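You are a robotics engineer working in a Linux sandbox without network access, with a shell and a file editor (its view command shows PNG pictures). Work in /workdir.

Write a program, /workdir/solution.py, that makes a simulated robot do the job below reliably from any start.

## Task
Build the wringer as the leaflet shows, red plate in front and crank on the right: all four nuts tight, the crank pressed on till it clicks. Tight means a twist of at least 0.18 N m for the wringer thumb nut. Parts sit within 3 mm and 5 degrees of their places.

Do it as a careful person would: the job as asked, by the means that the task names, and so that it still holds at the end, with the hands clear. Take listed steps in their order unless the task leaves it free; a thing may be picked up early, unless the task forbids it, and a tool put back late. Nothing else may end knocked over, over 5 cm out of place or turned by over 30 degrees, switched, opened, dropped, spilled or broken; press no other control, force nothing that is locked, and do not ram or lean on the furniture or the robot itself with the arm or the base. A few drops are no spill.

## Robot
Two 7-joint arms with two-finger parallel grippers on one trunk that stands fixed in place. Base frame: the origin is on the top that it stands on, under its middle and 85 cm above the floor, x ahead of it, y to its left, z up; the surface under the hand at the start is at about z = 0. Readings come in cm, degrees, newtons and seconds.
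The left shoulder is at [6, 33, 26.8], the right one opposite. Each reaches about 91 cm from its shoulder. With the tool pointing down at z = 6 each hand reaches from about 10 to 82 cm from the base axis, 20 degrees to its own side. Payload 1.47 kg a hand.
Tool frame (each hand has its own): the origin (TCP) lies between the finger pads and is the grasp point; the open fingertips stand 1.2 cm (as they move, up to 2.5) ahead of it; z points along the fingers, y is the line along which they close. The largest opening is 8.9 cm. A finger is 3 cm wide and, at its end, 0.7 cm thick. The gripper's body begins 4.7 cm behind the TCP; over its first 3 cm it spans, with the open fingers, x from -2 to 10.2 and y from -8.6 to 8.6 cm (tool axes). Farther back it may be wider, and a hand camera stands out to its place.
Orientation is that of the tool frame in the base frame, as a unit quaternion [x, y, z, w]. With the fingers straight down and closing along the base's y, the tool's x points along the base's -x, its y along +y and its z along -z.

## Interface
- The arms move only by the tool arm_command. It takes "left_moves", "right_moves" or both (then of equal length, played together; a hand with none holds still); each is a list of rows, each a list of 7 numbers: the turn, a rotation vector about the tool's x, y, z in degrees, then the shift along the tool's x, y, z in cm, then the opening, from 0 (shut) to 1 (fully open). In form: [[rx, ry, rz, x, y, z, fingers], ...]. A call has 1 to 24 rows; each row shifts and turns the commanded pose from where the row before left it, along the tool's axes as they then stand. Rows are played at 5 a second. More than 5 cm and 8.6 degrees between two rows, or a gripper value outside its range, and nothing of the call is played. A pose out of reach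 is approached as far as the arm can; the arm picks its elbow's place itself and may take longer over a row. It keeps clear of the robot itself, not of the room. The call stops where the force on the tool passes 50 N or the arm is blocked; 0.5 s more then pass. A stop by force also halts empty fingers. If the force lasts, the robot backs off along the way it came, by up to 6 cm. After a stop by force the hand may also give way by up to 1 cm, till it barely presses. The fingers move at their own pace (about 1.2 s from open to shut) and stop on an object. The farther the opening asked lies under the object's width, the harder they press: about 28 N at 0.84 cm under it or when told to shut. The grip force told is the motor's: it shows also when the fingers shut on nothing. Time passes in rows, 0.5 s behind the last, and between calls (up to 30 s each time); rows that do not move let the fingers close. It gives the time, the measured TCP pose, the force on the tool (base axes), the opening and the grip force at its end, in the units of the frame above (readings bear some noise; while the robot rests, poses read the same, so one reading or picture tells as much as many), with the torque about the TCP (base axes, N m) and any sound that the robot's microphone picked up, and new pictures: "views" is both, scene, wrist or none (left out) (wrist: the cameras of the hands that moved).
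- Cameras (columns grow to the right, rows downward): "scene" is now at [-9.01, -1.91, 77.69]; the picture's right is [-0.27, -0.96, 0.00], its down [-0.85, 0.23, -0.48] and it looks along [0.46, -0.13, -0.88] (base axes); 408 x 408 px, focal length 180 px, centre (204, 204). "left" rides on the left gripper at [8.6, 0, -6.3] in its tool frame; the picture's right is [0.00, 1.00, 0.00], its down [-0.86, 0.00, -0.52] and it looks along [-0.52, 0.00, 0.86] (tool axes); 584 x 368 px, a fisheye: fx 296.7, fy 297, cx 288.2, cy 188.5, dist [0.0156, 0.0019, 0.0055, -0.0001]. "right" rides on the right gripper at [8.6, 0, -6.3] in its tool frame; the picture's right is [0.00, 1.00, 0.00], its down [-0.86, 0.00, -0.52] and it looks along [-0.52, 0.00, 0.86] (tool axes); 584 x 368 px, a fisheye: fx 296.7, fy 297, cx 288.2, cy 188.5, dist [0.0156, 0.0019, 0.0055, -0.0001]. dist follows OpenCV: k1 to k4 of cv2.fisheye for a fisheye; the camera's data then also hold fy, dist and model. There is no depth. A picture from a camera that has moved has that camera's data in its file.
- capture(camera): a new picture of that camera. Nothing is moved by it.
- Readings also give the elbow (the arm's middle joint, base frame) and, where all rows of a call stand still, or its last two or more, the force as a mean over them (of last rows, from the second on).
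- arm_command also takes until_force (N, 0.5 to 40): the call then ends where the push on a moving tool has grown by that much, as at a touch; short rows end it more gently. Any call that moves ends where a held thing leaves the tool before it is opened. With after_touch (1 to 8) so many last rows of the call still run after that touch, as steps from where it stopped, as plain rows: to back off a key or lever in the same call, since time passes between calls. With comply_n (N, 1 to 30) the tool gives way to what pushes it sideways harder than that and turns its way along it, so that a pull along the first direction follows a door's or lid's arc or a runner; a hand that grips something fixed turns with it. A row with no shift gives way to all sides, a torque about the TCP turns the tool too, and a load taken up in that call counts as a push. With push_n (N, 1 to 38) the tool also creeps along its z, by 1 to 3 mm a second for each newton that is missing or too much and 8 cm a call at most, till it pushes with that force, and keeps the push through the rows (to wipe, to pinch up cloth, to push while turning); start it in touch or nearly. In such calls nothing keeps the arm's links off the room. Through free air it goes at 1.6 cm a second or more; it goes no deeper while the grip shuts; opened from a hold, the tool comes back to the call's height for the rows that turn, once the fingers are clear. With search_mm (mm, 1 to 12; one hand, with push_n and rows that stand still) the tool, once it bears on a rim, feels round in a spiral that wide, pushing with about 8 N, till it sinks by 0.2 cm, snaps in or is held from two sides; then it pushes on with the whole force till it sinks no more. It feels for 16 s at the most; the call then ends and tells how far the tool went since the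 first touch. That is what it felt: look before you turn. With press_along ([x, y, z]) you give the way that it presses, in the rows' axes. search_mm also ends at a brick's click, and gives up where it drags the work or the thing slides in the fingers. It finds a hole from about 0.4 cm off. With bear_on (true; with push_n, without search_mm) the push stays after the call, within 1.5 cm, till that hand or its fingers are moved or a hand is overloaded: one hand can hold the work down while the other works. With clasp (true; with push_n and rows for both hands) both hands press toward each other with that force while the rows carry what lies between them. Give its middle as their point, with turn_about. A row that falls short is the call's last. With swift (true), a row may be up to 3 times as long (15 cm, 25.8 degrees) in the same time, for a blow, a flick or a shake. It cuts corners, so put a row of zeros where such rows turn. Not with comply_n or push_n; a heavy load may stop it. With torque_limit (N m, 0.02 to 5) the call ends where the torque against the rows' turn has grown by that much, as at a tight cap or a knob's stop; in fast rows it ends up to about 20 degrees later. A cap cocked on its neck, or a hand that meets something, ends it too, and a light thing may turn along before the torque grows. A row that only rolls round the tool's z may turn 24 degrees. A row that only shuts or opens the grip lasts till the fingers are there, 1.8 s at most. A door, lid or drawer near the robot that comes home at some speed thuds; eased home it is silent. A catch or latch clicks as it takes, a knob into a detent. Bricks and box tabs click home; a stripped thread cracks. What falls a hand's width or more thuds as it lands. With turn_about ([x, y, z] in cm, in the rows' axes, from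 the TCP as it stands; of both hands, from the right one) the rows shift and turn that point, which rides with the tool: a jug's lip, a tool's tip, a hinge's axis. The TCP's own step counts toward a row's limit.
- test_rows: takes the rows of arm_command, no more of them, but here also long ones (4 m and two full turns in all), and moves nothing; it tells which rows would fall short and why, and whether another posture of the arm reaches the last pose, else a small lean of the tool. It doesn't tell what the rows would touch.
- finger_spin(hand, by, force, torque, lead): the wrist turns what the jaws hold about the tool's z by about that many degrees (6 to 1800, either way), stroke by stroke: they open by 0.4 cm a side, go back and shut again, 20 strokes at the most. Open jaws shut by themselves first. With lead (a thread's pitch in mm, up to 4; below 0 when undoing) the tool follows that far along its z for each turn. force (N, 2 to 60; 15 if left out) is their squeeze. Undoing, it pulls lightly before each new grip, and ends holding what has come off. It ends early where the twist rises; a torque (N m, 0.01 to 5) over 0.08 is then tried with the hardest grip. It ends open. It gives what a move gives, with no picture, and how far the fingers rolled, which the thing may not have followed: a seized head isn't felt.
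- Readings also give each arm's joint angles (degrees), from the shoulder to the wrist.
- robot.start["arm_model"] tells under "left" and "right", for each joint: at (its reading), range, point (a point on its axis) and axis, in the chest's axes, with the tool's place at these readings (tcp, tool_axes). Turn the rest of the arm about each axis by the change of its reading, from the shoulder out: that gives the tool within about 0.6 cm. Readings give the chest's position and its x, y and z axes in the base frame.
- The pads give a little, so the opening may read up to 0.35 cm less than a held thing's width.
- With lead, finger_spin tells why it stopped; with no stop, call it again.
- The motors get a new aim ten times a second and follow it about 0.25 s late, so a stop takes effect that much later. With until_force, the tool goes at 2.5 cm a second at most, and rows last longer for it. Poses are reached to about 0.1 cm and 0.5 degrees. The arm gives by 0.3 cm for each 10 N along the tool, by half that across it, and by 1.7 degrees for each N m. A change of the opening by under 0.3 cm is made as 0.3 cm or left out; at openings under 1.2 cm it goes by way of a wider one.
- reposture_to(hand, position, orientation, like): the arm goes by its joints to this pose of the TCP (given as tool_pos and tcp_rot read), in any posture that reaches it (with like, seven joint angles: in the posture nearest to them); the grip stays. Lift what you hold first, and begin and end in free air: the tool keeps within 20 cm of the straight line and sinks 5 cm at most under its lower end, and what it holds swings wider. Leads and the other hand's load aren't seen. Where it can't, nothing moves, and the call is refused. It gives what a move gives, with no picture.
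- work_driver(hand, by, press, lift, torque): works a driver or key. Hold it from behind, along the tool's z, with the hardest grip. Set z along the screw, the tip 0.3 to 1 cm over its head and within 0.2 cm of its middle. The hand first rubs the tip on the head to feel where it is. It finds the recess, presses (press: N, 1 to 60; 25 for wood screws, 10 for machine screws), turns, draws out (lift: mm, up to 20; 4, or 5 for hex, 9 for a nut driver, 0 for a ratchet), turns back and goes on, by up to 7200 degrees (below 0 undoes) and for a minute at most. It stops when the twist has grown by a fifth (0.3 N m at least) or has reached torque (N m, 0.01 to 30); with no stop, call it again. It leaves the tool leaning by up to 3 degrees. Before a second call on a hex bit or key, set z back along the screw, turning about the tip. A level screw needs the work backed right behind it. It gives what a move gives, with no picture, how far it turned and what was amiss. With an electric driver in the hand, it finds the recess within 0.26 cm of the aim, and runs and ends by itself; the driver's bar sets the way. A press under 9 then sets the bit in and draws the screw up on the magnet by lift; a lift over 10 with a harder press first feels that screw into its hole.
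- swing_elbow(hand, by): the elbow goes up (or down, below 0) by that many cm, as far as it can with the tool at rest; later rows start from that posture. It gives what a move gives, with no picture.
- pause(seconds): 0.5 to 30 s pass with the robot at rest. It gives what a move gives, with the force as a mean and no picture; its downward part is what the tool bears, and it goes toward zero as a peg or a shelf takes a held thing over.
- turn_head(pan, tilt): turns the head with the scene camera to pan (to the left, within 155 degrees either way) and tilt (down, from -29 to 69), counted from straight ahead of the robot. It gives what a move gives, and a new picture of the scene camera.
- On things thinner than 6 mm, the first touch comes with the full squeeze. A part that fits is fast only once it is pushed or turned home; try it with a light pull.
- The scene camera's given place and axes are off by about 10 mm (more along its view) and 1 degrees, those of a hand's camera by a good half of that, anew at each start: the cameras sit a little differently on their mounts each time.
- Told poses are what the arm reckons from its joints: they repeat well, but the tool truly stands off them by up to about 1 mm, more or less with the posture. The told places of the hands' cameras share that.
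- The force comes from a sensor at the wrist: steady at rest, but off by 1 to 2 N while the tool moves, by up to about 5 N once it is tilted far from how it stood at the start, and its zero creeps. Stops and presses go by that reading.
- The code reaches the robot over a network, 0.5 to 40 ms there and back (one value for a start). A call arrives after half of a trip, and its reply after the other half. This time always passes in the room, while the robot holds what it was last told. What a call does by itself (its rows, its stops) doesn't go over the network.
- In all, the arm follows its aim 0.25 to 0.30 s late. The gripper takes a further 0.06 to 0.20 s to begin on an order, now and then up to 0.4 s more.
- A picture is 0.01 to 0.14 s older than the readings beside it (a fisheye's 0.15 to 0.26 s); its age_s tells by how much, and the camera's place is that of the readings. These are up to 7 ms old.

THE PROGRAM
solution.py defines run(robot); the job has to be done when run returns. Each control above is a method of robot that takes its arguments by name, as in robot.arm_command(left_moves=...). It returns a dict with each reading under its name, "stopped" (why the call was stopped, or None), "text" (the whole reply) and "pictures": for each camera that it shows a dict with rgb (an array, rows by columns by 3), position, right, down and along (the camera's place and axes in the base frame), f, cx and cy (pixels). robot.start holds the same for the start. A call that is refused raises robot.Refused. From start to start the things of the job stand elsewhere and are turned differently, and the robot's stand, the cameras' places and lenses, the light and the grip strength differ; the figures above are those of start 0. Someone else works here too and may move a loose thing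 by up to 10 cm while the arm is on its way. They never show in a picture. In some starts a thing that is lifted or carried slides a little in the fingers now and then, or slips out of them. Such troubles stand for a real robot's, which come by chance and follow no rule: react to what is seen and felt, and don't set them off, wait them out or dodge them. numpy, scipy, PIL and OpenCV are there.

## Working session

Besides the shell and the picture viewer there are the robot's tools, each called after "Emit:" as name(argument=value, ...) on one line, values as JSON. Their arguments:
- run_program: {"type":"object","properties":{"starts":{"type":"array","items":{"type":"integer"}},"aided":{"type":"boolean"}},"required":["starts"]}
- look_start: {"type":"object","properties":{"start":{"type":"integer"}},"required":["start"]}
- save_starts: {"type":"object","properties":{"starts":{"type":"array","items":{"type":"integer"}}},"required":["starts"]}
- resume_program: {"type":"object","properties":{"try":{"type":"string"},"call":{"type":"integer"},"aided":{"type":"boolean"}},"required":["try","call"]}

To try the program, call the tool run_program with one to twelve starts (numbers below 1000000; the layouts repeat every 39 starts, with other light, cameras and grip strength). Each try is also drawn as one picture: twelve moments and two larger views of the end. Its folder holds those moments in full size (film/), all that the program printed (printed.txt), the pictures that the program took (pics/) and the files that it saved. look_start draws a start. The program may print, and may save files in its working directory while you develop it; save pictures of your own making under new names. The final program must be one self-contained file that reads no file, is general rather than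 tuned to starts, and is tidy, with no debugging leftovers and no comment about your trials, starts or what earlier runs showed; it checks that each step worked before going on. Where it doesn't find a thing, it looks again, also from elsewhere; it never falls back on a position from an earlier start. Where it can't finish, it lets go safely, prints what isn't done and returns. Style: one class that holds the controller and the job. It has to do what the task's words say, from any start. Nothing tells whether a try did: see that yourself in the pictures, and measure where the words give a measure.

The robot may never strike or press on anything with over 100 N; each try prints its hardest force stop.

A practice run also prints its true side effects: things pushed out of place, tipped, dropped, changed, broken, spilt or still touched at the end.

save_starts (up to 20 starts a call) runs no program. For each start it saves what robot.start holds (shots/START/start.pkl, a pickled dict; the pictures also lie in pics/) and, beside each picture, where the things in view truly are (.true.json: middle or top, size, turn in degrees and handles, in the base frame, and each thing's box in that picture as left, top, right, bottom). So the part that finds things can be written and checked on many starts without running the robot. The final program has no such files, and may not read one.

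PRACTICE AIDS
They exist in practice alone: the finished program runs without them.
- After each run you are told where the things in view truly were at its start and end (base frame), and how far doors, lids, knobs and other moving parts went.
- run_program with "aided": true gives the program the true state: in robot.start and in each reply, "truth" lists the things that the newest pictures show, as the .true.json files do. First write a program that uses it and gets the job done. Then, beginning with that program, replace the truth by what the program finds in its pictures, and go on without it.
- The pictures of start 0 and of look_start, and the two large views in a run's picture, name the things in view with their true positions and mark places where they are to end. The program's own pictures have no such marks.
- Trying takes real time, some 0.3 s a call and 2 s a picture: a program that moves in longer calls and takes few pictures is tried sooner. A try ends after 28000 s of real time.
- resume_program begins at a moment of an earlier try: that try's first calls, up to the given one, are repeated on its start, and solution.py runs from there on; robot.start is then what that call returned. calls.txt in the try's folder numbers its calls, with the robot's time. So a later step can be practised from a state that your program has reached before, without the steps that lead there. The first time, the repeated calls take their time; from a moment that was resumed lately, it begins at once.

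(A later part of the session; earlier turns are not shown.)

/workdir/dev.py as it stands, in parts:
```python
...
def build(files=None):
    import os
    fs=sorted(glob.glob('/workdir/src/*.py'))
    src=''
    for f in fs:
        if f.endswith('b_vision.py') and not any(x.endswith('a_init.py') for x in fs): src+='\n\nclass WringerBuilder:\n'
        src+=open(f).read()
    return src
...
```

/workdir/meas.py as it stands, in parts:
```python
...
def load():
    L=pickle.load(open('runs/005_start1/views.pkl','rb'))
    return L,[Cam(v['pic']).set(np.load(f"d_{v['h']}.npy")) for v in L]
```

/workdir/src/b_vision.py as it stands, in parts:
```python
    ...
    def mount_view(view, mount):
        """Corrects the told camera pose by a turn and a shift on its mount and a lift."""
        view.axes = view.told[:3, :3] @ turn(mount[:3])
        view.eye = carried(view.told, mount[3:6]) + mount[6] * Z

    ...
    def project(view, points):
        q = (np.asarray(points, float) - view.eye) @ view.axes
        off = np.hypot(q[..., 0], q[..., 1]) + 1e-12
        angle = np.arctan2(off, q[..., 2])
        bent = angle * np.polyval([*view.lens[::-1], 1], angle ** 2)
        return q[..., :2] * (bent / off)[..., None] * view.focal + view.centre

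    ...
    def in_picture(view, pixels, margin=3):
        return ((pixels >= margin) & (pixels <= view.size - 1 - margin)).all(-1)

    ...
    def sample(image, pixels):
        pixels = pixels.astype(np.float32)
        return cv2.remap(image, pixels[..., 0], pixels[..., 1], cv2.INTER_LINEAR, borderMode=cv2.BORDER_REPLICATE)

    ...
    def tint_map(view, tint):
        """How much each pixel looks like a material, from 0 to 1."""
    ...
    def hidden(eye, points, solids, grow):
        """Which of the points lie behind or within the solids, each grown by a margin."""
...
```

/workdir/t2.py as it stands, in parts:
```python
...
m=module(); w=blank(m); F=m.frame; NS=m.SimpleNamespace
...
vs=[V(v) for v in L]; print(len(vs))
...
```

View /workdir/v/a.png

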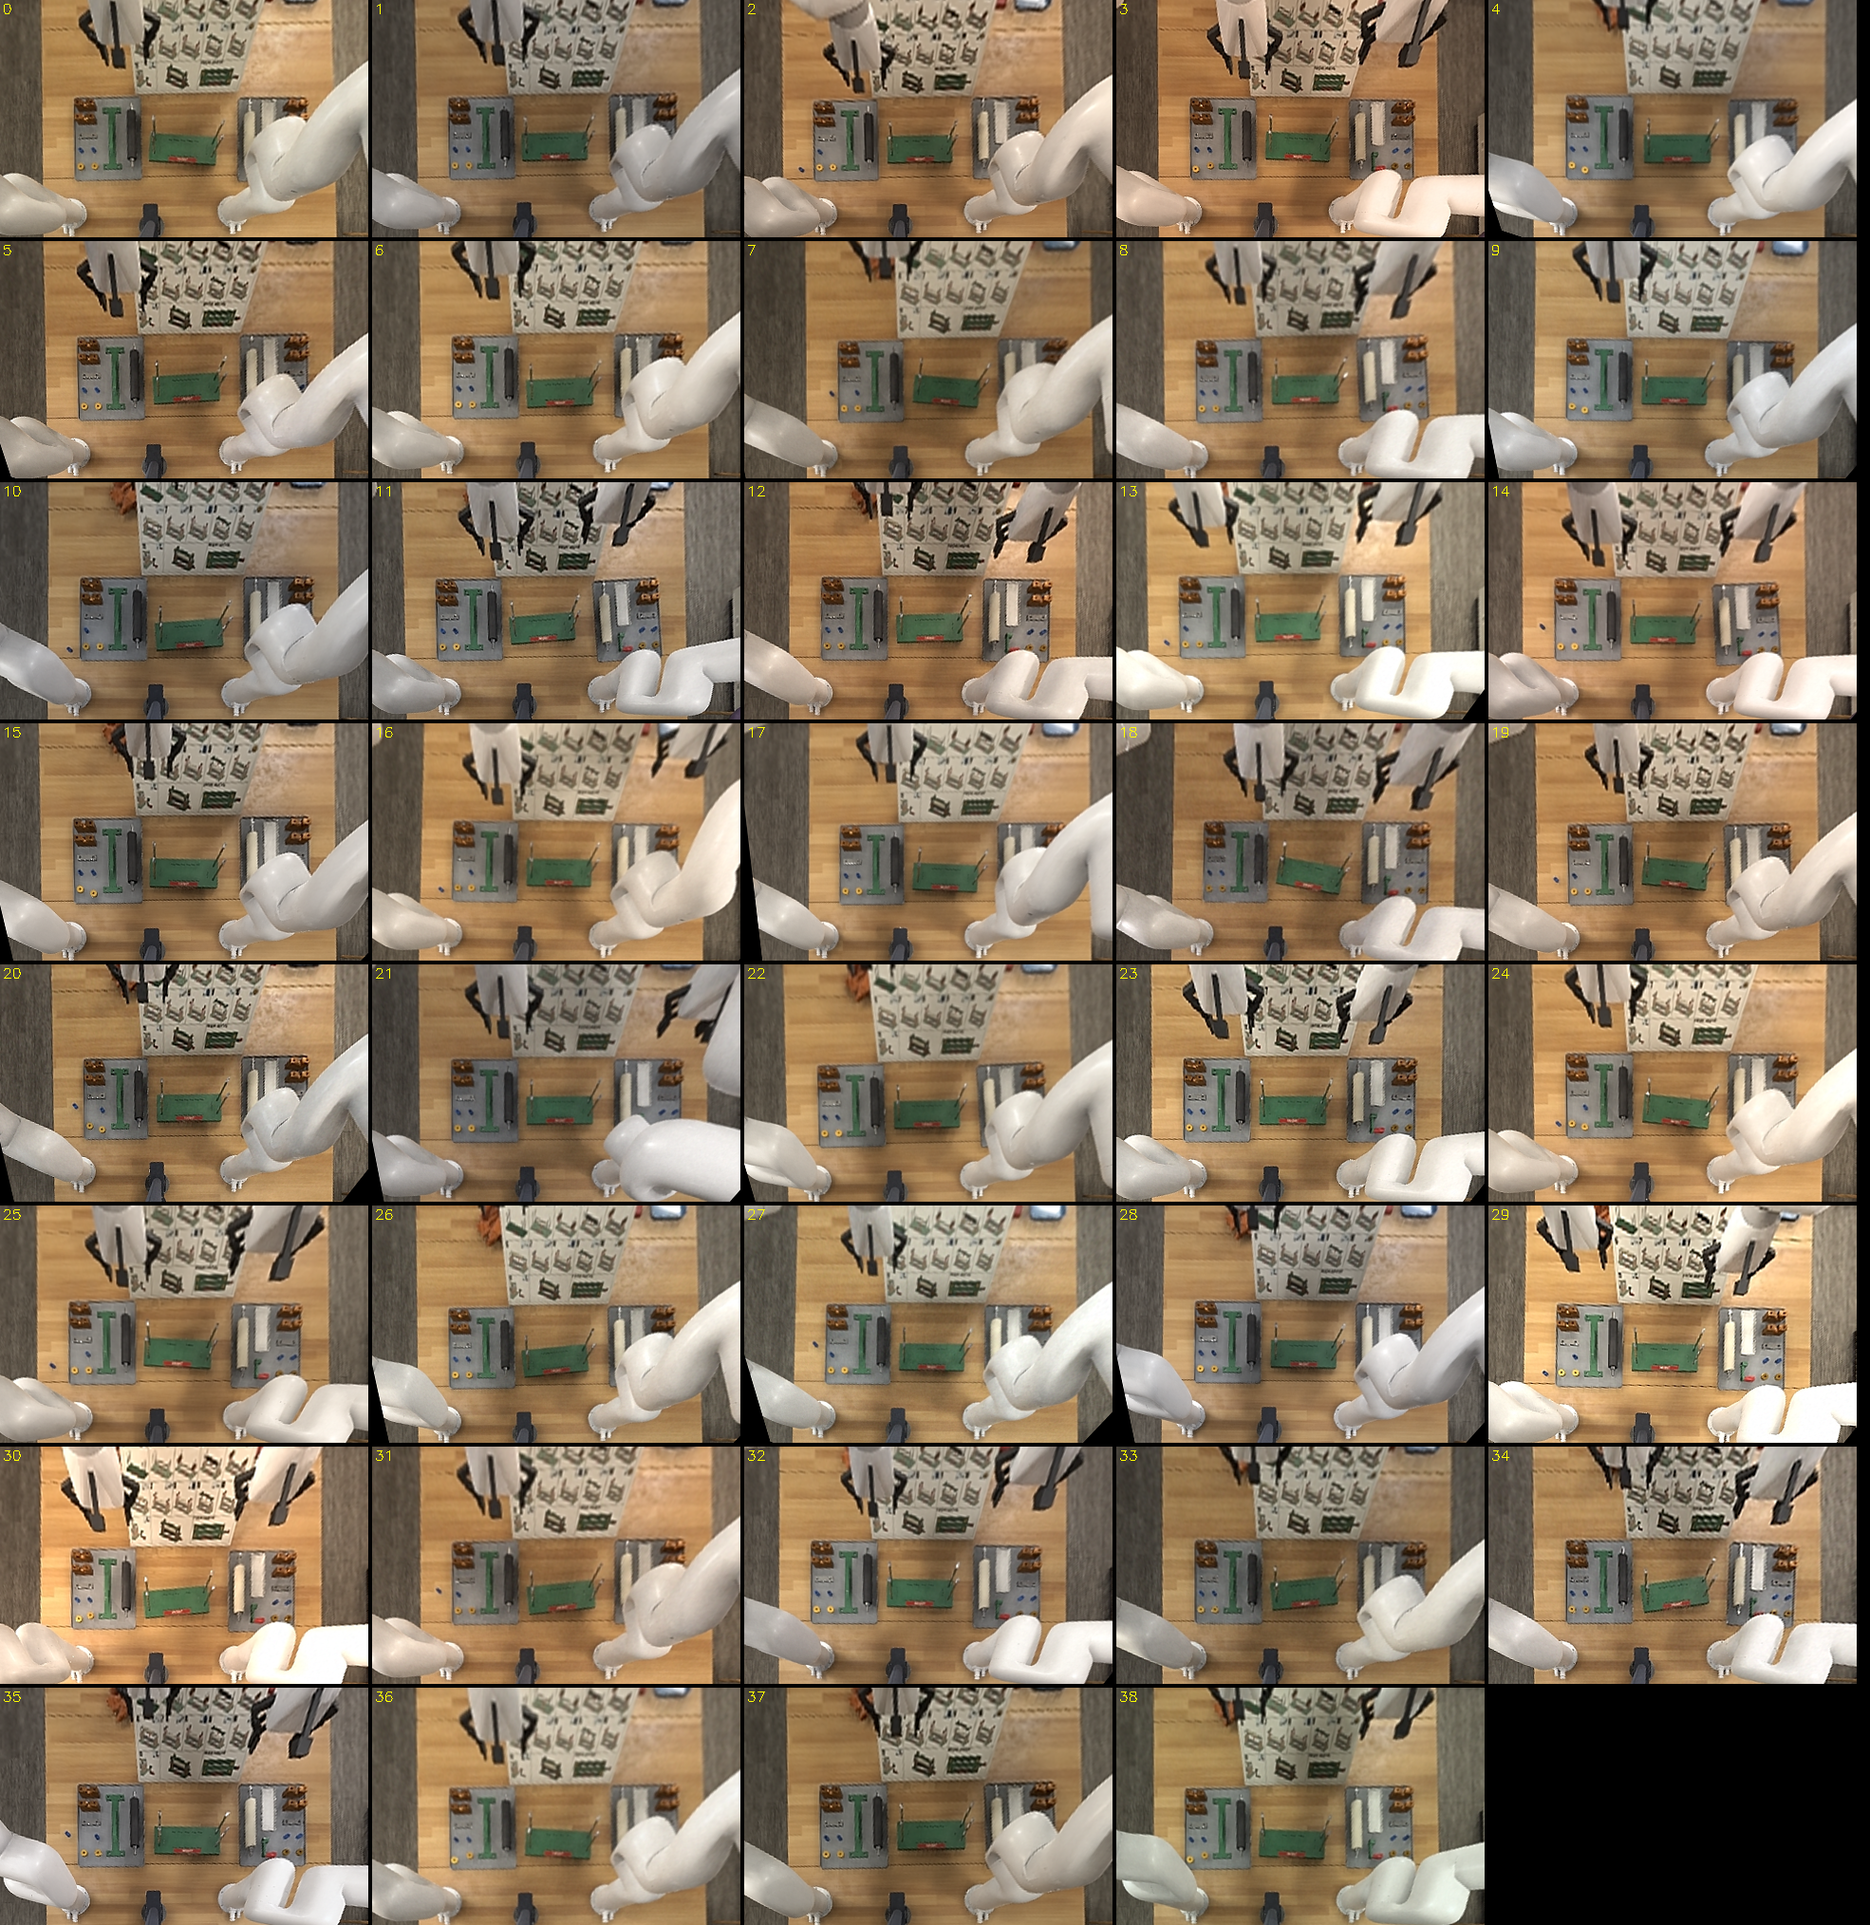

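```bash
cd /workdir && cat > src/a_head.py <<'EOF'
"""Builds the table wringer with two arms. Lengths are in cm, angles in degrees, forces in N."""
from types import SimpleNamespace

import cv2
import numpy as np
from scipy.ndimage import gaussian_filter1d, maximum_filter
from scipy.optimize import least_squares
from scipy.spatial.transform import Rotation

X, Y, Z = np.eye(3)
HANDS = ("left", "right")
SIDE = {"left": 1, "right": -1}
OTHER = {"left": "right", "right": "left"}


def frame(at=(0, 0, 0), x=0, y=0, z=0):
    """A pose: turned about x, then y, then z, and put at a point."""
    pose = np.eye(4)
    pose[:3, :3] = Rotation.from_euler("xyz", [x, y, z], degrees=True).as_matrix()
    pose[:3, 3] = at
    return pose


def tool_at(at, yaw, lean=0):
    """A tool pose with the fingers down. At yaw 180 the camera is on the far side; a lean lifts it."""
    return frame(at, y=180 + lean, z=yaw)


def inverse(pose):
    return np.linalg.inv(pose)


def shifted(pose, by):
    return frame(by) @ pose


def carried(pose, points):
    return np.asarray(points, float) @ pose[:3, :3].T + pose[:3, 3]


def turn(rotvec):
    return Rotation.from_rotvec(rotvec, degrees=True).as_matrix()


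def rotvec_of(pose):
    return Rotation.from_matrix(pose[:3, :3]).as_rotvec(degrees=True)


def yaw_of(pose):
    """How far a pose's y axis is turned about the vertical, from -30 to 330."""
    return (np.degrees(np.arctan2(-pose[0, 1], pose[1, 1])) + 30) % 360 - 30


def apart(a, b):
    """The level distance between two poses."""
    return np.linalg.norm(a[:2, 3] - b[:2, 3])


def ramp(value, low, high):
    return np.clip((value - low) / (high - low), 0, 1)


def box(at, size, tint=None):
    """A solid of a shape. Only solids with a tint are looked for in pictures."""
    return SimpleNamespace(round=False, pose=frame(at), half=np.array(size) / 2, tint=tint)


def rod(at, radius, length, tint=None, along_y=False, taper=0.0):
    return SimpleNamespace(round=True, pose=frame(at, x=90 * along_y), tint=tint, taper=taper,
                           half=np.array([radius, radius, length / 2]))


def shape(solids, holes=(), bore=0.455, rest=np.eye(4)):
    """Solids, the holes in their top, and the pose in which they lie on a floor."""
    return SimpleNamespace(solids=solids, holes=np.array(holes, float).reshape(-1, 3), bore=bore, rest=rest)


def roller(tint, drive):
    solids = [rod((0, 0, 0), 1.89, 18.7, tint, True), rod((0, 0, 0), 0.82, 20.72, "metal", True),
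              rod((0, -drive / 2, 0), 0.44, 25.55 + drive, "metal", True)]
    collar = [rod((0, -13.65, 0), 0.77, 0.5, "metal", True)]
    return shape(solids + collar * (drive > 0), rest=frame((0, 0, 2.11)))


# Every part is described as it sits in the finished wringer: x to the back, y to the left, z up.
POST_X, POST_Y, POST_TOP = 2.6, 11.5, 15.6
POSTS = [(x, y) for x in (-POST_X, POST_X) for y in (-POST_Y, POST_Y)]
SHAPES = {
    "bed": shape([box((0, 0, 1.03), (10.94, 26.94, 1.86), "green"), box((-4.45, 0, 2), (1.42, 11.05, 0.08), "red")]
                 + [rod((x, y, 7.95), 0.4, 11.9) for x, y in POSTS]
                 + [rod((x, y, 14.7), 0.4, 1.56, "metal") for x, y in POSTS]
                 + [rod((x, y, 15.62), 0.3, 0.02, "metal") for x, y in POSTS]),
    "pan": shape([box((0, 0, 1.1), (5.62, 18.02, 0.1), "white"), box((0, 0, 0.5), (5.3, 17.7, 1.0))]),
    "block": shape([box((0, 0, 1.96), (7.55, 1.97, 3.92), "copper")], [(-2.6, 0, 3.92), (2.6, 0, 3.92)]),
    "black roller": roller("black", 0),
    "cream roller": roller("cream", 2.7),
    "plate": shape([box((0, 0, 0.5), (7.55, 2, 1), "steel")], [(-2.6, 0, 1), (2.6, 0, 1)]),
    "spring": shape([rod((0, 0, 1.15), 0.79, 1.97, "blue")], [(0, 0, 2.14)], 0.47),
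    "bridge": shape([box((0, y, 0.4), (7.55, 2.15, 0.8), "green") for y in (-POST_Y, POST_Y)]
                    + [box((0, 0, 0.38), (2.75, 21, 0.76), "green"), box((0, 0, 1.5), (1.35, 8.9, 1.76), "green")],
                    [(x, y, 0.8) for x, y in POSTS]),
    "nut": shape([rod((0, 0, 0.99), 1.3, 0.83, "brass"), rod((0, 0, 0.3), 0.7, 0.6)], [(0, 0, 1.41)], 0.38),
    "crank": shape([rod((0, -1.03, 0), 1.05, 2.06, "green", True), box((0, -0.38, -3), (1.22, 0.76, 4.4), "green"),
                    rod((0, -0.38, -5.9), 1.0, 0.76, "green", True),
                    rod((0, -2.87, -5.9), 0.88, 4.2, "red", True, 0.2)], rest=frame((0, 0, 1.12), y=90)),
    "hole": shape([], [(0, 0, 0)]),
    "nut hole": shape([], [(0, 0, 0)], 0.38),
}
TRAY_FLOOR = 0.4
EOF
cat > src/c_search.py <<'EOF'

    # ---------------------------------------------------------------- finding things

    def flat_map(self, view, image, centre, height, span, step):
        """A picture laid out flat at a height around a centre, where it is seen, and its points."""
        ticks = np.arange(-span, span + step / 2, step)
        points = np.stack(np.broadcast_arrays(centre[0] + ticks[:, None], centre[1] + ticks, height), -1)
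        pixels = self.project(view, points)
        return self.sample(image, pixels), self.in_picture(view, pixels), points

    def dark_spots(self, view, centre, height, span):
        """The points at a height that are darker than all around them, as a hole is."""
        light, seen, points = self.flat_map(view, np.log(view.image.max(2) + 10), centre, height, span, 0.1)
        light = cv2.GaussianBlur(light, (0, 0), 1.2)
        rim = np.zeros((17, 17), np.uint8)
        cv2.circle(rim, (8, 8), 7, 1)
        depth = (cv2.erode(light, rim) - light) * seen
        peaks = (depth > 0.12) & (depth == maximum_filter(depth, 11))
        return points[peaks][np.argsort(-depth[peaks])][:60]

    def guess_by_holes(self, view, name, centre, span):
        holes = SHAPES[name].holes
        spots = self.dark_spots(view, centre, TRAY_FLOOR + holes[0, 2], span + 3) - holes[0, 2] * Z
        if len(holes) == 1:
            return [frame(spot) for spot in spots]
        return [frame((a + b) / 2, z=np.degrees(np.arctan2(b[1] - a[1], b[0] - a[0])))
                for i, a in enumerate(spots) for b in spots[:i] if abs(np.linalg.norm(a - b) - 2 * POST_X) < 0.45]

    def guess_by_colour(self, view, name, centre, span):
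        """The poses at which a shape's plan matches the colours of the picture best."""
        part, step = SHAPES[name], 0.3
        lying = frame(TRAY_FLOOR * Z) @ part.rest
        solids = [s for s in part.solids if s.tint not in (None, "metal")]
        height = (lying @ solids[0].pose)[2, 3]
        size = int((np.abs(carried(lying, self.shape_points(name))[:, :2]).max() + 3) / step)
        ticks = np.arange(-size, size + 1) * step
        plan = np.stack(np.broadcast_arrays(ticks[:, None], ticks, -1.0), -1).reshape(-1, 3)
        layers = []
        for tint in sorted({s.tint for s in solids}):
            inner, outer = (self.hidden(1e4 * Z, plan, [(lying, s) for s in solids if s.tint == tint], grow)
                            .reshape(len(ticks), -1).astype(np.float32) for grow in (0, 1.2))
            colour, seen, points = self.flat_map(view, self.tint_map(view, tint), centre, height,
                                                 span + size * step, step)
            layers.append((colour * seen, inner / inner.sum() - 0.6 * (outer - inner) / (outer - inner).sum()))
        yaws = np.arange(0, 360, 5.0) if size * step > 5 else np.zeros(1)
        scores = np.array([np.mean([cv2.matchTemplate(colour.astype(np.float32), cv2.warpAffine(
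            kernel, cv2.getRotationMatrix2D((size, size), yaw, 1), kernel.shape), cv2.TM_CCORR)
            for colour, kernel in layers], 0) for yaw in yaws])
        best = scores.max(0)
        peaks = np.argwhere((best > 0.25) & (best == maximum_filter(best, 7)))
        guesses = []
        for i, j in sorted(peaks, key=lambda p: -best[tuple(p)])[:8]:
            x, y, _ = points[i + size, j + size]
            yaw = yaws[scores[:, i, j].argmax()]
            guesses += [frame((x, y, 0), z=yaw + flip) @ lying for flip in (0, 180)[:1 + (name == "cream roller")]]
        return guesses

    def floor_under(self, view, name, pose):
        """The height of what a thing lies on: the grey of a tray around it, or the table's wood."""
        if name == "bed":
            return 0.0
        points = carried(pose, self.shape_points(name))
        outward = points[:, :2] - points[:, :2].mean(0)
        outward /= np.linalg.norm(outward, axis=1, keepdims=True) + 1e-9
        pixels = self.project(view, np.c_[points[:, :2] + 1.5 * outward, np.zeros(len(points))])
        colour = self.sample(view.image, pixels[None])[0] + 5
        return TRAY_FLOOR * (np.mean(np.log(colour[:, 0] / colour[:, 2]) < 0.3) > 0.4)

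    def fit_lying(self, view, name, guess, around=(), reach=6.0):
        pose = guess.copy()
        for spread in (0.6, 0.2):
            pose[2, 3] = self.floor_under(view, name, pose) + SHAPES[name].rest[2, 3]
            found = self.fit(view, name, pose, [spread, spread, 0.01, 0.1, 0.1, 3], around, reach)
            if found.edges < 0.3:
                break
            pose, reach = found.pose.copy(), 3.0
        return found

    @staticmethod
    def convincing(found):
        holes = found.holes > 0.5 or found.name not in ("block", "plate", "nut")
        return found.count >= 15 and found.edges > 0.5 and found.tint > 0.4 and holes

    def search(self, view, name, centre, span):
        """All things of a kind that lie within a span of the centre, the clearest first."""
        guess = self.guess_by_holes if name in ("block", "plate", "nut") else self.guess_by_colour
        fits = [self.fit_lying(view, name, pose) for pose in guess(view, name, centre, span)]
        things = []
        for found in sorted(filter(self.convincing, fits), key=lambda f: -f.edges):
            if all(apart(found.pose, other.pose) > 1.5 for other in things):
                things.append(found)
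        return things

    @staticmethod
    def shape_points(name):
        """Points spread through a shape's solids."""
        points = []
        for solid in SHAPES[name].solids:
            grid = np.stack(np.meshgrid(*[np.linspace(-h, h, 2 + int(h / 0.35)) for h in solid.half]), -1)
            grid = grid.reshape(-1, 3)
            if solid.round:
                grid[:, :2] /= np.maximum(1, np.hypot(*grid[:, :2].T) / solid.half[0])[:, None]
            points.append(carried(solid.pose, grid))
        return np.concatenate(points)
EOF
cat > t4.py <<'EOF'
from t2 import *
import time
for h in m.HANDS: w.mount[h]*=0
for i in (0,1,3,11,12,15,33):
    v=vs[i]; w.mount_view(v,w.mount[v.hand]); c=v.eye+v.axes[:,2]*(-v.eye[2]/v.axes[2,2]); print('VIEW',i,v.eye,c)
    for n in m.SHAPES:
        if 'hole' in n: continue
        t=time.time(); r=w.search(v,n,c,25)
        print(f'  {n:13s} {time.time()-t:.1f}s',[f'{f.pose[:3,3].round(1)} {m.yaw_of(f.pose):.0f} e{f.edges:.2f} h{f.holes:.2f} t{f.tint:.2f}' for f in r])
EOF
python t4.py
```

```text
71
VIEW 0 [36.43 20.04 30.93] [39.799 20.018  0.   ]
  bed           0.3s []
  pan           0.2s []
  block         0.3s ['[44.4 25.7  0.4] 90 e0.84 h1.00 t0.94', '[49.7 25.6  0.4] 90 e0.81 h1.00 t0.98']
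  black roller  0.3s ['[37.6  7.2  2.5] 89 e0.68 h0.00 t1.00', '[41.2  7.1  2.5] 89 e0.55 h0.00 t0.99', '[43.6  7.1  2.5] 90 e0.53 h0.00 t0.99']
  cream roller  0.4s []
  plate         0.2s ['[38.7 25.7  0.4] 270 e0.97 h1.00 t1.00']
  spring        0.0s ['[32.7 28.1  0.4] 0 e0.98 h1.00 t0.98', '[32.7 23.   0.4] 0 e0.94 h1.00 t0.98']
  bridge        0.4s ['[37.7 15.8  0.4] 90 e0.80 h0.67 t0.96']
  nut           0.3s ['[26.3 22.7  0.4] 0 e0.89 h1.00 t0.93', '[26.3 28.3  0.4] 0 e0.84 h1.00 t0.96']
  crank         0.2s []
VIEW 1 [23.81 19.79 27.84] [40.63  19.959  0.   ]
  bed           0.2s []
  pan           0.1s ['[64.2  3.7  0.4] 269 e0.87 h0.00 t0.66', '[57.5 -2.4  0.4] -0 e0.79 h0.00 t0.77']
  block         0.3s ['[50.5 25.8 -0. ] 270 e0.95 h1.00 t1.00', '[44.6 25.7  0.4] 270 e0.93 h1.00 t1.00', '[47.6 28.5  0. ] 181 e0.53 h0.66 t0.92']
  black roller  0.2s ['[66.  39.9  2.5] 113 e0.73 h0.00 t0.97']
  cream roller  0.3s []
  plate         0.2s ['[38.8 25.7  0.4] 90 e0.96 h1.00 t1.00']
  spring        0.0s ['[32.6 23.1  0.4] 0 e1.00 h1.00 t0.98', '[32.6 28.3  0.4] 0 e0.98 h1.00 t0.96']
  bridge        0.4s ['[37.6 15.8  0.4] 90 e0.93 h1.00 t0.96']
  nut           0.3s ['[26.2 22.8  0.4] 0 e0.95 h1.00 t1.00', '[26.2 28.5  0.4] 0 e0.95 h1.00 t0.76']
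  crank         0.2s []
VIEW 3 [37.06  5.74 29.66] [37.143 23.739  0.   ]
  bed           0.2s []
  pan           0.2s ['[62.6  4.4  0.4] 92 e0.63 h0.00 t0.61']
  block         0.2s ['[49.  26.6  0.4] 269 e0.95 h1.00 t0.87', '[43.5 26.6  0.4] 270 e0.92 h1.00 t0.89', '[46.3 23.9  0.4] 181 e0.70 h0.72 t0.49', '[46.4 29.6  0. ] 180 e0.54 h0.72 t0.48']
  black roller  0.2s ['[36.3  8.6  2.5] 90 e0.75 h0.00 t1.00', '[34.8 45.7  2.5] 90 e0.55 h0.00 t0.83']
  cream roller  0.4s ['[62.4  5.3  2.5] 92 e0.56 h0.00 t0.56']
  plate         0.2s ['[37.7 26.7  0.4] 270 e0.98 h1.00 t1.00', '[10.6 36.2  0.4] 117 e0.59 h1.00 t1.00']
  spring        0.1s ['[31.6 29.2  0.4] 0 e0.84 h1.00 t0.99', '[31.5 24.   0.4] -0 e0.78 h1.00 t0.98']
  bridge        0.2s ['[36.5 16.7  0.4] 90 e0.87 h1.00 t0.78']
  nut           0.3s ['[25.1 23.7  0.4] 0 e1.00 h1.00 t0.92', '[25.1 29.5  0.4] 0 e1.00 h1.00 t0.92']
  crank         0.2s []
VIEW 11 [ 36.25 -49.95  31.06] [ 39.694 -49.975   0.   ]
  bed           0.2s []
  pan           0.1s ['[ 43.7 -47.4   0.4] 90 e0.96 h0.00 t1.00', '[ 38.  -37.8   0.4] 270 e0.58 h0.00 t0.75']
  block         0.2s ['[ 49.9 -57.5   0.4] 89 e0.86 h0.78 t0.99', '[ 44.2 -57.6   0.4] 270 e0.78 h0.84 t0.94']
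  black roller  0.2s ['[ 34.5 -75.5   2.5] 90 e0.53 h0.00 t0.47', '[ 25.4 -75.4   2.5] 90 e0.51 h0.00 t0.68']
  cream roller  0.4s ['[ 36.7 -38.8   2.5] 91 e0.70 h0.00 t0.98']
  plate         0.1s ['[ 38.2 -57.6   0.4] 90 e0.90 h0.91 t1.00']
  spring        0.0s ['[ 31.8 -60.1   0.4] 0 e0.94 h1.00 t0.99', '[ 31.9 -54.8   0.4] 0 e0.86 h1.00 t0.99']
  bridge        0.1s []
  nut           0.3s ['[ 25.2 -54.5   0.4] -0 e0.89 h1.00 t0.46']
  crank         0.2s ['[ 29.9 -44.6   1.5] 0 e0.73 h0.00 t0.94']
VIEW 12 [ 23.87 -50.    27.84] [ 40.61  -49.913   0.   ]
  bed           0.2s []
  pan           0.2s ['[ 65.  -33.1   0.4] 90 e0.96 h0.00 t0.54', '[ 43.3 -47.4   0.4] 90 e0.73 h0.00 t0.99', '[ 39.7 -37.7   0.4] 270 e0.53 h0.00 t0.68']
  block         0.2s ['[ 44.3 -57.6   0.4] 89 e0.85 h0.88 t1.00', '[ 50.4 -57.7   0. ] 89 e0.75 h0.72 t0.97']
  black roller  0.2s ['[ 27.3 -75.4   2.5] 90 e0.56 h0.00 t0.62']
  cream roller  0.4s ['[ 36.  -38.8   2.5] 91 e0.63 h0.00 t0.93']
  plate         0.1s ['[ 38.2 -57.6   0.4] 90 e0.91 h0.97 t1.00']
  spring        0.0s ['[ 31.8 -54.8   0.4] -0 e0.92 h1.00 t1.00', '[ 31.8 -60.2   0.4] 0 e0.90 h0.94 t1.00']
  bridge        0.2s []
  nut           0.3s ['[ 25.1 -54.5   0.4] -0 e0.98 h1.00 t1.00', '[ 25.1 -60.4   0.4] -0 e0.93 h1.00 t0.99']
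  crank         0.2s ['[ 29.9 -44.5   1.5] 0 e0.73 h0.00 t0.94']
VIEW 15 [ 36.94 -50.61  25.06] [ 36.979 -47.782   0.   ]
  bed           0.2s []
  pan           0.2s ['[ 42.8 -47.3   0.4] 90 e0.99 h0.00 t1.00', '[ 37.4 -37.6   0.4] 90 e0.56 h0.00 t0.65']
  block         0.1s ['[ 49.1 -57.4   0.4] 269 e0.87 h0.81 t1.00', '[ 43.4 -57.4   0.4] 270 e0.75 h0.69 t0.93']
  black roller  0.2s []
  cream roller  0.4s ['[ 62.7 -34.2   2.5] 270 e0.68 h0.00 t0.74', '[ 35.9 -38.7   2.5] 270 e0.56 h0.00 t0.87']
  plate         0.1s ['[ 37.4 -57.4   0.4] 90 e0.81 h0.72 t1.00']
  spring        0.0s ['[ 31.  -54.7   0.4] -0 e0.96 h0.94 t1.00', '[ 31.  -60.1   0.4] -0 e0.95 h0.94 t0.99']
  bridge        0.1s []
  nut           0.3s ['[ 24.3 -60.3   0.4] -0 e1.00 h1.00 t0.89', '[ 24.3 -54.4   0.4] -0 e0.97 h1.00 t0.90']
  crank         0.1s ['[ 29.1 -44.4   1.5] 0 e0.79 h0.00 t0.94']
VIEW 33 [ 32.02 -23.55  31.89] [ 32.103 -11.332   0.   ]
  bed           0.3s []
  pan           0.2s ['[ 57.2 -10.1   0.4] -0 e0.68 h0.00 t0.63', '[57.3 -2.4  0.4] -0 e0.67 h0.00 t0.75', '[ 57.2 -14.    0.4] -0 e0.66 h0.00 t0.56', '[ 57.1 -21.8   0.4] -0 e0.65 h0.00 t0.60', '[ 57.1 -26.4   0.4] -0 e0.60 h0.00 t0.51']
  block         0.1s []
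  black roller  0.2s ['[44.9  5.3  2.5] 89 e0.74 h0.00 t0.95', '[50.4 11.6  2.5] 158 e0.65 h0.00 t0.97']
  cream roller  0.4s ['[ 55.9 -25.    2.5] -0 e0.69 h0.00 t0.62']
  plate         0.1s []
  spring        0.0s []
  bridge        0.3s []
  nut           0.2s []
  crank         0.2s []
```

```bash
cd /workdir && cat e2.py; cat runs/005_start1/printed.txt | head -40; python - <<'EOF'
import pickle,numpy as np
L=pickle.load(open('runs/005_start1/views.pkl','rb'))
for i,v in enumerate(L): print(i,v['h'],v['p'].round(0),v['j'])
EOF
```

```text
def run(robot):
    b=B(robot)
    b.go('left',[35,20,32],DOWN)
    b.go('right',[35,-45,32],DOWN)
    for h,c in (('left',[37,20,1]),('right',[37,-50,1])):
        for yaw,tilt,d in ((0,-25,30),(0,0,30),(45,-10,28),(90,0,32),(90,-25,24),(135,0,28),(180,0,32),(180,-20,24),(180,15,30),(225,0,30),(270,0,30)):
            b.look(h,c,d,yaw,tilt,low=5)
    h='right'
    b.look(h,[27.5,-47,1.4],13,270,10,via=15)   # crank hub
    b.look(h,[27.5,-47,1.4],14,270,22)
    b.look(h,[50,-39.5,2.5],13,270,10,via=15)   # roller end
    b.look(h,[50.5,-39.5,2.5],12,180,22,via=15)
    b.look(h,[49,-57.7,2.5],14,180,20,via=15)  # block side
    b.look(h,[49,-57.7,4.3],14,180,-31,low=0,via=15)  # block top
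    b.look(h,[25,-55,1],12,90,15,via=15)
    b.look(h,[27,-48,1.4],13,90,10,via=15)
    b.look(h,[32,-24.2,15],11,90,20,via=25)   # posts
    b.look(h,[32,-24.2,15],13,90,0)
    b.look(h,[32,-24.2,15],13,90,-31,low=0)
    b.look(h,[32,-12.6,4],30,90,-10,low=0)
    b.look(h,[32,-12.6,4],28,45,-10,low=0)
    b.look(h,[32,-12.6,4],28,0,0,low=0)
    b.look(h,[32,-12.6,4],28,0,20,low=0)
    b.go(h,[35,-45,30],rz(90)@DOWN)
    for g in (1,.8,.6,.4,.2,0):
        b.go(h,[35,-45,30],g=g); b.st=robot.arm_command(right_moves=[[0,0,0,0,0,0,g]]); b.shot(h); print(g,b.st['right_finger_gap'],b.st['right_finger_force'])
    h='left'
    b.look(h,[36.5,15.7,1.5],22,270,15,via=20)
    b.look(h,[47,15.7,1.5],13,270,15)
    b.look(h,[48,12,1.5],14,180,15,via=15)
    b.look(h,[25,24,1.5],11,0,20,via=15)
    b.go(h,[35,20,30],rz(90)@DOWN)
    b.cap('scene')
    b.dump()
right err [1.55 0.02 0.82] [-0.02  5.3   0.11] [-27.9, -115.7, 50.1, 157.2, 63.7, 114.0, 175.2] 124.7
right err [-11.48  28.36  -9.34] [ 10.2   -9.84 -78.32] [-25.6, -102.3, 46.3, 160.6, 55.1, 102.7, 159.7] 126.7
1 8.88 0.0
0.8 7.08 0.0
0.6 5.28 0.2
0.4 3.6 0.1
0.2 1.81 0.0
0 0.0 22.3
left err [ 1.29 -0.68  0.02] [  0.56  -0.16 -11.79] [154.2, 99.7, -122.6, 175.0, 68.7, 85.2, 147.3] 166.6
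left err [ 1.31 -0.7   8.25] [  0.58  -0.04 -11.91] [154.1, 99.6, -122.7, 174.9, 68.6, 85.1, 147.2] 167.4
left err [ -4.07   2.26 -10.57] [ 10.85 -12.24 -71.08] [139.6, 94.1, -127.8, 161.1, 59.7, 90.9, 174.1] 170.0
0 left [41. 20. 22.] [25.9, 3.0, -10.3, 114.1, 7.0, 87.1, -166.6]
1 left [32. 20. 22.] [28.3, -34.9, -1.5, 150.0, -1.1, 64.9, -152.2]
2 left [37. 20. 20.] [20.5, -21.1, -2.5, 141.8, 9.0, 64.3, -121.0]
3 left [37. 14. 23.] [15.6, -21.9, 13.9, 136.9, 5.5, 64.4, -64.0]
4 left [37. 25. 16.] [15.0, -25.0, -14.2, 155.7, 25.2, 50.5, -104.3]
5 left [40. 17. 20.] [5.9, -17.8, 18.2, 139.4, 6.3, 57.7, -25.3]
6 left [43. 20. 23.] [-5.0, -17.4, 22.5, 132.4, 7.3, 63.7, 13.3]
7 left [34. 20. 16.] [7.1, -46.0, 28.2, 169.6, 16.9, 36.2, 18.5]
8 left [47. 20. 20.] [-6.9, 5.7, 23.2, 114.2, 2.1, 74.8, 15.6]
9 left [40. 23. 22.] [-9.1, -23.0, 22.7, 139.9, 10.1, 61.8, 52.2]
10 left [37. 25. 22.] [-17.4, -32.8, 28.7, 145.2, 16.6, 65.5, 90.4]
11 right [ 41. -50.  22.] [-54.0, 5.9, 34.9, 111.6, -11.1, 87.5, 164.5]
12 right [ 32. -50.  22.] [-56.3, -32.4, 21.0, 146.6, 12.2, 64.7, 136.2]
13 right [ 37. -50.  20.] [-49.7, -20.1, 23.7, 139.9, -1.4, 61.8, 108.1]
14 right [ 37. -56.  23.] [-44.4, -16.9, 7.8, 133.1, 2.3, 63.5, 52.1]
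15 right [ 37. -45.  16.] [-43.6, -29.2, 35.0, 156.7, -11.6, 43.5, 86.9]
16 right [ 40. -53.  20.] [-34.2, -13.1, 3.9, 135.9, 0.9, 57.3, 13.9]
17 right [ 43. -50.  23.] [-26.9, -12.6, 2.1, 129.4, 0.2, 63.1, -25.1]
18 right [ 34. -50.  16.] [-27.0, -35.9, -11.0, 165.7, 9.8, 34.3, -44.0]
19 right [ 47. -50.  20.] [-24.6, 7.3, 4.7, 111.6, -5.8, 75.0, -17.6]
20 right [ 40. -47.  22.] [-22.5, -18.3, 0.7, 137.5, 0.3, 61.0, -66.9]
21 right [ 37. -45.  22.] [-17.4, -26.0, -3.9, 143.8, -2.0, 62.2, -109.8]
22 right [ 28. -50.   8.] [-30.4, -26.6, -4.9, 171.4, -21.1, 31.2, -107.1]
23 right [ 27. -48.   9.] [-31.2, -35.4, 8.9, 176.6, -28.0, 32.4, -90.9]
24 right [ 50. -42.   9.] [-18.4, 8.2, 9.9, 132.9, -18.5, 39.1, -84.2]
25 right [ 48. -39.   9.] [-16.2, 20.4, 9.6, 113.7, -6.3, 68.2, -3.3]
26 right [ 48. -58.  10.] [-27.3, 25.7, 0.6, 102.9, -9.3, 69.8, -21.7]
27 right [ 45. -58.   8.] [-28.6, 5.3, -3.5, 143.1, 74.0, 16.8, -101.6]
28 right [ 25. -52.   7.] [-60.2, -11.9, 9.4, 158.0, 15.5, 46.7, 26.9]
29 right [ 27. -45.   8.] [-52.8, -26.7, 19.0, 167.3, 23.3, 46.4, 36.5]
30 right [ 32. -21.  20.] [-38.4, -54.0, 39.2, 155.0, 50.7, 82.6, 64.0]
31 right [ 32. -20.  21.] [-38.7, -60.8, 50.2, 148.2, 43.0, 83.3, 75.5]
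32 right [ 32. -20.  18.] [-42.4, -69.6, 72.1, 140.3, 31.9, 83.5, 88.2]
33 right [ 32. -16.  24.] [-39.7, -62.8, 56.0, 136.7, 37.3, 89.3, 84.9]
34 right [ 30. -15.  22.] [-47.5, -69.5, 59.0, 134.8, 45.5, 101.1, 123.9]
35 right [ 26. -13.  22.] [-35.9, -80.3, 52.5, 145.3, 53.3, 102.0, 171.6]
36 right [ 22. -13.  19.] [-28.0, -115.5, 50.1, 157.1, 63.7, 114.0, 175.1]
37 right [ 35. -45.  30.] [-37.9, -43.0, 7.7, 143.7, 14.1, 69.2, 133.1]
38 right [ 35. -45.  30.] [-37.8, -43.0, 7.7, 143.8, 14.2, 69.0, 133.1]
39 right [ 35. -45.  30.] [-37.8, -43.0, 7.7, 143.8, 14.2, 69.0, 133.1]
40 right [ 35. -45.  30.] [-37.8, -43.1, 7.8, 144.0, 14.2, 68.8, 133.2]
41 right [ 35. -45.  30.] [-37.9, -43.0, 7.7, 143.8, 14.1, 69.0, 133.0]
42 right [ 35. -45.  30.] [-37.9, -42.8, 7.7, 143.7, 14.2, 68.9, 133.1]
43 left [36. 19. 15.] [-10.1, -26.0, 27.5, 153.3, 34.1, 51.3, 83.1]
44 left [47. 14.  8.] [-11.4, 9.8, 32.6, 136.2, 17.9, 31.3, 95.8]
45 left [46. 12.  9.] [-9.6, 21.8, 36.7, 116.6, -7.0, 59.6, 31.0]
46 left [29. 23. 15.] [154.1, 99.6, -122.7, 174.9, 68.6, 85.1, 147.2]
```

```bash
cd /workdir && cat > src/a_init.py <<'EOF'


class Unfinished(Exception):
    """A step could not be done."""


class WringerBuilder:
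    """The controller and the job."""

    def __init__(self, robot):
        self.robot = robot
        self.readings = dict(robot.start)
        self.opening = {hand: min(1.0, self.gap(hand) / WIDEST) for hand in HANDS}
        self.mount = {hand: np.zeros(7) for hand in HANDS}
        self.balance = {}
        self.bed = None
        self.loose = []
        self.built = []

EOF
cat >> src/a_head.py <<'EOF'

WIDEST = 8.88
CAMERA = np.array([8.6, 0, -6.3])
SAFE_HEIGHT = 24.0
EOF
cat > src/d_motion.py <<'EOF'

    # ---------------------------------------------------------------- moving

    def tool(self, hand):
        pose = frame(self.readings[f"{hand}_tool_pos"])
        pose[:3, :3] = Rotation.from_quat(self.readings[f"{hand}_tcp_rot"]).as_matrix()
        return pose

    def gap(self, hand):
        return self.readings[f"{hand}_finger_gap"]

    def force(self, hand):
        return np.array(self.readings[f"{hand}_force"])

    def note(self, reply):
        self.readings.update(reply)
        return reply

    def play(self, hand, steps, **options):
        """Plays turns and shifts in the tool's axes. Tells whether they ran to their end."""
        rows = [[*map(float, step), self.opening[hand]] for step in steps]
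        for first in range(0, len(rows), 24):
            if self.note(self.robot.arm_command(**{f"{hand}_moves": rows[first:first + 24]}, **options))["stopped"]:
                return False
        return True

    @staticmethod
    def steps_along(poses, stride):
        """Short steps through the poses. The tool turns about the vertical by way of yaw 180."""
        path = [poses[0]]
        for a, b in zip(poses, poses[1:]):
            yaws = yaw_of(a), yaw_of(b)
            upright = frame(z=-yaws[0]) @ a
            lean = rotvec_of(frame(z=-yaws[1]) @ b @ inverse(upright))
            count = int(max(np.linalg.norm(b[:3, 3] - a[:3, 3]) / stride,
                            (abs(yaws[1] - yaws[0]) + np.linalg.norm(lean)) / 8)) + 1
            for share in np.arange(1, count + 1) / count:
                pose = frame(a[:3, 3] + share * (b[:3, 3] - a[:3, 3]), z=yaws[0] + share * (yaws[1] - yaws[0]))
                pose[:3, :3] = pose[:3, :3] @ turn(share * lean) @ upright[:3, :3]
                path.append(pose)
        return [np.r_[rotvec_of(step), step[:3, 3]] for step in (inverse(a) @ b for a, b in zip(path, path[1:]))]

    def glide(self, hand, *goals, stride=3.5, **options):
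        return self.play(hand, self.steps_along([self.tool(hand), *goals], stride), **options)

    def settle(self, hand, goal, tolerance=0.05):
        """Trims the pose till it reads as the goal."""
        for _ in range(4):
            error = inverse(self.tool(hand)) @ goal
            if np.linalg.norm(error[:3, 3]) < tolerance and np.linalg.norm(rotvec_of(error)) < 7 * tolerance:
                break
            self.glide(hand, goal, stride=1.0)

    def travel(self, hand, goal):
        """Goes to a pose by way of a height that clears the posts."""
        here = self.tool(hand)
        height = max(SAFE_HEIGHT, min(here[2, 3], goal[2, 3]))
        ways = [shifted(pose, (height - pose[2, 3]) * Z) for pose in (here, goal) if pose[2, 3] < height - 0.5]
        self.glide(hand, *ways, goal)
        self.settle(hand, goal, 0.3)

    def set_fingers(self, hand, width):
        self.opening[hand] = float(np.clip(width / WIDEST, 0, 1))
        self.play(hand, [np.zeros(6)])

    def see(self, hand):
        self.play(hand, np.zeros((2, 6)), views="wrist")
        return self.make_view(hand, self.readings["pictures"][hand], self.tool(hand), self.gap(hand))

    def look_at(self, hand, point, distance, yaw=180, lean=0):
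        """A picture that has a point a little clear of its middle, away from the fingers."""
        pose = tool_at(point, yaw, lean)
        self.travel(hand, pose @ frame(-CAMERA - distance * turn(-26 * Y) @ Z))
        return self.see(hand)

    # ---------------------------------------------------------------- taking stock

    def holes_in(self, view, centre):
        """The holes of the small parts around a centre: their places, pixels and true heights."""
        holes = []
        for name, kind in (("block", "hole"), ("plate", "hole"), ("nut", "nut hole")):
            for thing in self.search(view, name, centre, 22):
                for hole in SHAPES[name].holes:
                    found = self.fit(view, kind, thing.pose @ frame(hole), [0.3, 0.3, 0.001, 0.01, 0.01, 0.01], (), 3.0)
                    if found.holes > 0.7:
                        place = found.pose[:3, 3]
                        holes.append((place, self.project(view, place), TRAY_FLOOR + hole[2]))
        return holes

    def adjust_mount(self, hand, sightings, places, heights):
        """Finds the camera's true mount and the holes' places that agree best with all sightings."""
        def misses(unknown):
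            points = unknown[7:].reshape(-1, 3)
            out = [unknown[:7] / [3, 3, 3, 3, 3, 3, 0.2], (points[:, 2] - heights) / 0.05]
            for view, numbers, pixels in sightings:
                self.mount_view(view, unknown[:7])
                out.append((self.project(view, points[numbers]) - pixels).ravel())
            return np.concatenate(out)

        unknown = np.r_[self.mount[hand], np.ravel(places)]
        for scale in (4.0, 0.6):
            unknown = least_squares(misses, unknown, loss="cauchy", f_scale=scale, max_nfev=40).x
        self.mount[hand] = unknown[:7]
        return list(unknown[7:].reshape(-1, 3)), np.median(np.abs(misses(unknown)[7 + len(places):]))

    def calibrate(self, hand):
        """Looks at the parts on a hand's side from several ways to learn how its camera really sits."""
        centre = np.array([36.0, 33.0 * SIDE[hand], 1.0])
        sightings, places, heights = [], [], []
        for number, (yaw, lean, distance) in enumerate(SURVEY):
            view = self.look_at(hand, centre, distance, yaw, lean)
            numbers, pixels = [], []
            for place, pixel, height in self.holes_in(view, centre):
                away = [np.linalg.norm(place - p) + 10 * abs(height - h) for p, h in zip(places, heights)]
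                if min(away, default=np.inf) > 2.4:
                    away.append(0)
                    places.append(place)
                    heights.append(height)
                numbers.append(np.argmin(away))
                pixels.append(pixel)
            if numbers:
                sightings.append((view, np.array(numbers), np.array(pixels)))
                places, miss = self.adjust_mount(hand, sightings, places, heights)
                centre[:2] = np.median(places, 0)[:2] - [2, 3 * SIDE[hand]]
                print(hand, number, len(numbers), len(places), self.mount[hand].round(2), round(miss, 2))
        return [view for view, _, _ in sightings]
EOF
cat >> src/a_head.py <<'EOF'
SURVEY = [(180, 15, 36), (135, 0, 28), (90, 0, 28), (90, 22, 23), (180, -15, 28), (180, 15, 23),
          (225, 0, 26), (270, 15, 24), (270, 0, 29)]
EOF
cat > dbg.py <<'EOF'


import pickle, time, base64
np.set_printoptions(precision=2, suppress=True, linewidth=200)
class Dev(WringerBuilder):
    def __init__(self, robot):
        super().__init__(robot); self.log = []; self.calls = 0; self.tag = ''
    def note(self, reply):
        self.calls += 1
        if reply.get('stopped'): print('   [stop]', self.calls, reply['stopped'])
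        for line in reply['text'].split('\n'):
            if any(k in line.lower() for k in ('sound', 'heard', 'short', 'thud', 'click')): print('   [text]', self.calls, line)
        return super().note(reply)
    def make_view(self, hand, picture, tool, gap):
        v = super().make_view(hand, picture, tool, gap); v.number = len(self.log)
        self.log.append(dict(h=hand, pic=picture, p=tool[:3, 3], R=tool[:3, :3], gap=gap, j=self.readings[hand + '_joint angles'], mount=self.mount[hand].copy(), tag=self.tag, call=self.calls, bed=None if self.bed is None else self.bed.pose.copy()))
        return v
    def dump(self):
        pickle.dump(self.log, open('views.pkl', 'wb'))
EOF
cat > mk.py <<'EOF'
import sys,dev
open('solution.py','w').write(dev.build()+open('dbg.py').read()+''.join(open(f).read() for f in sys.argv[1:]))
EOF
cat > x1.py <<'EOF'
def run(robot):
    w = Dev(robot)
    try:
        for hand in HANDS:
            w.calibrate(hand)
        for hand, yaw in (('left', 270), ('right', 90)):
            w.look_at(hand, (32, -13, 3), 33, yaw, 15)
            w.look_at(hand, (32, -13, 3), 33, 180, 15)
            w.travel(hand, tool_at((36, 33 * SIDE[hand], 28), 180))
    finally:
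        w.dump()
EOF
python - <<'EOF'
import re
s=open('/workdir/src/c_search.py').read()
s=s.replace('''        pixels = self.project(view, np.c_[points[:, :2] + 1.5 * outward, np.zeros(len(points))])
        colour = self.sample(view.image, pixels[None])[0] + 5
        return TRAY_FLOOR * (np.mean(np.log(colour[:, 0] / colour[:, 2]) < 0.3) > 0.4)
''','''        ring = np.c_[points[:, :2] + 1.2 * outward, np.zeros(len(points))]
        open_floor = ~self.hidden(view.eye, ring, [(pose, s) for s in SHAPES[name].solids] + view.fingers, 0.3)
        colour = self.sample(view.image, self.project(view, ring)[None])[0][open_floor] + 5
        wood = np.log(colour[:, 0] / colour[:, 2]) > 0.3
        return 0.0 if wood.sum() > 0.7 * len(wood) else TRAY_FLOOR
''')
open('/workdir/src/c_search.py','w').write(s)
EOF
python mk.py x1.py && python -c "import solution"
```

```text
(no output)
```

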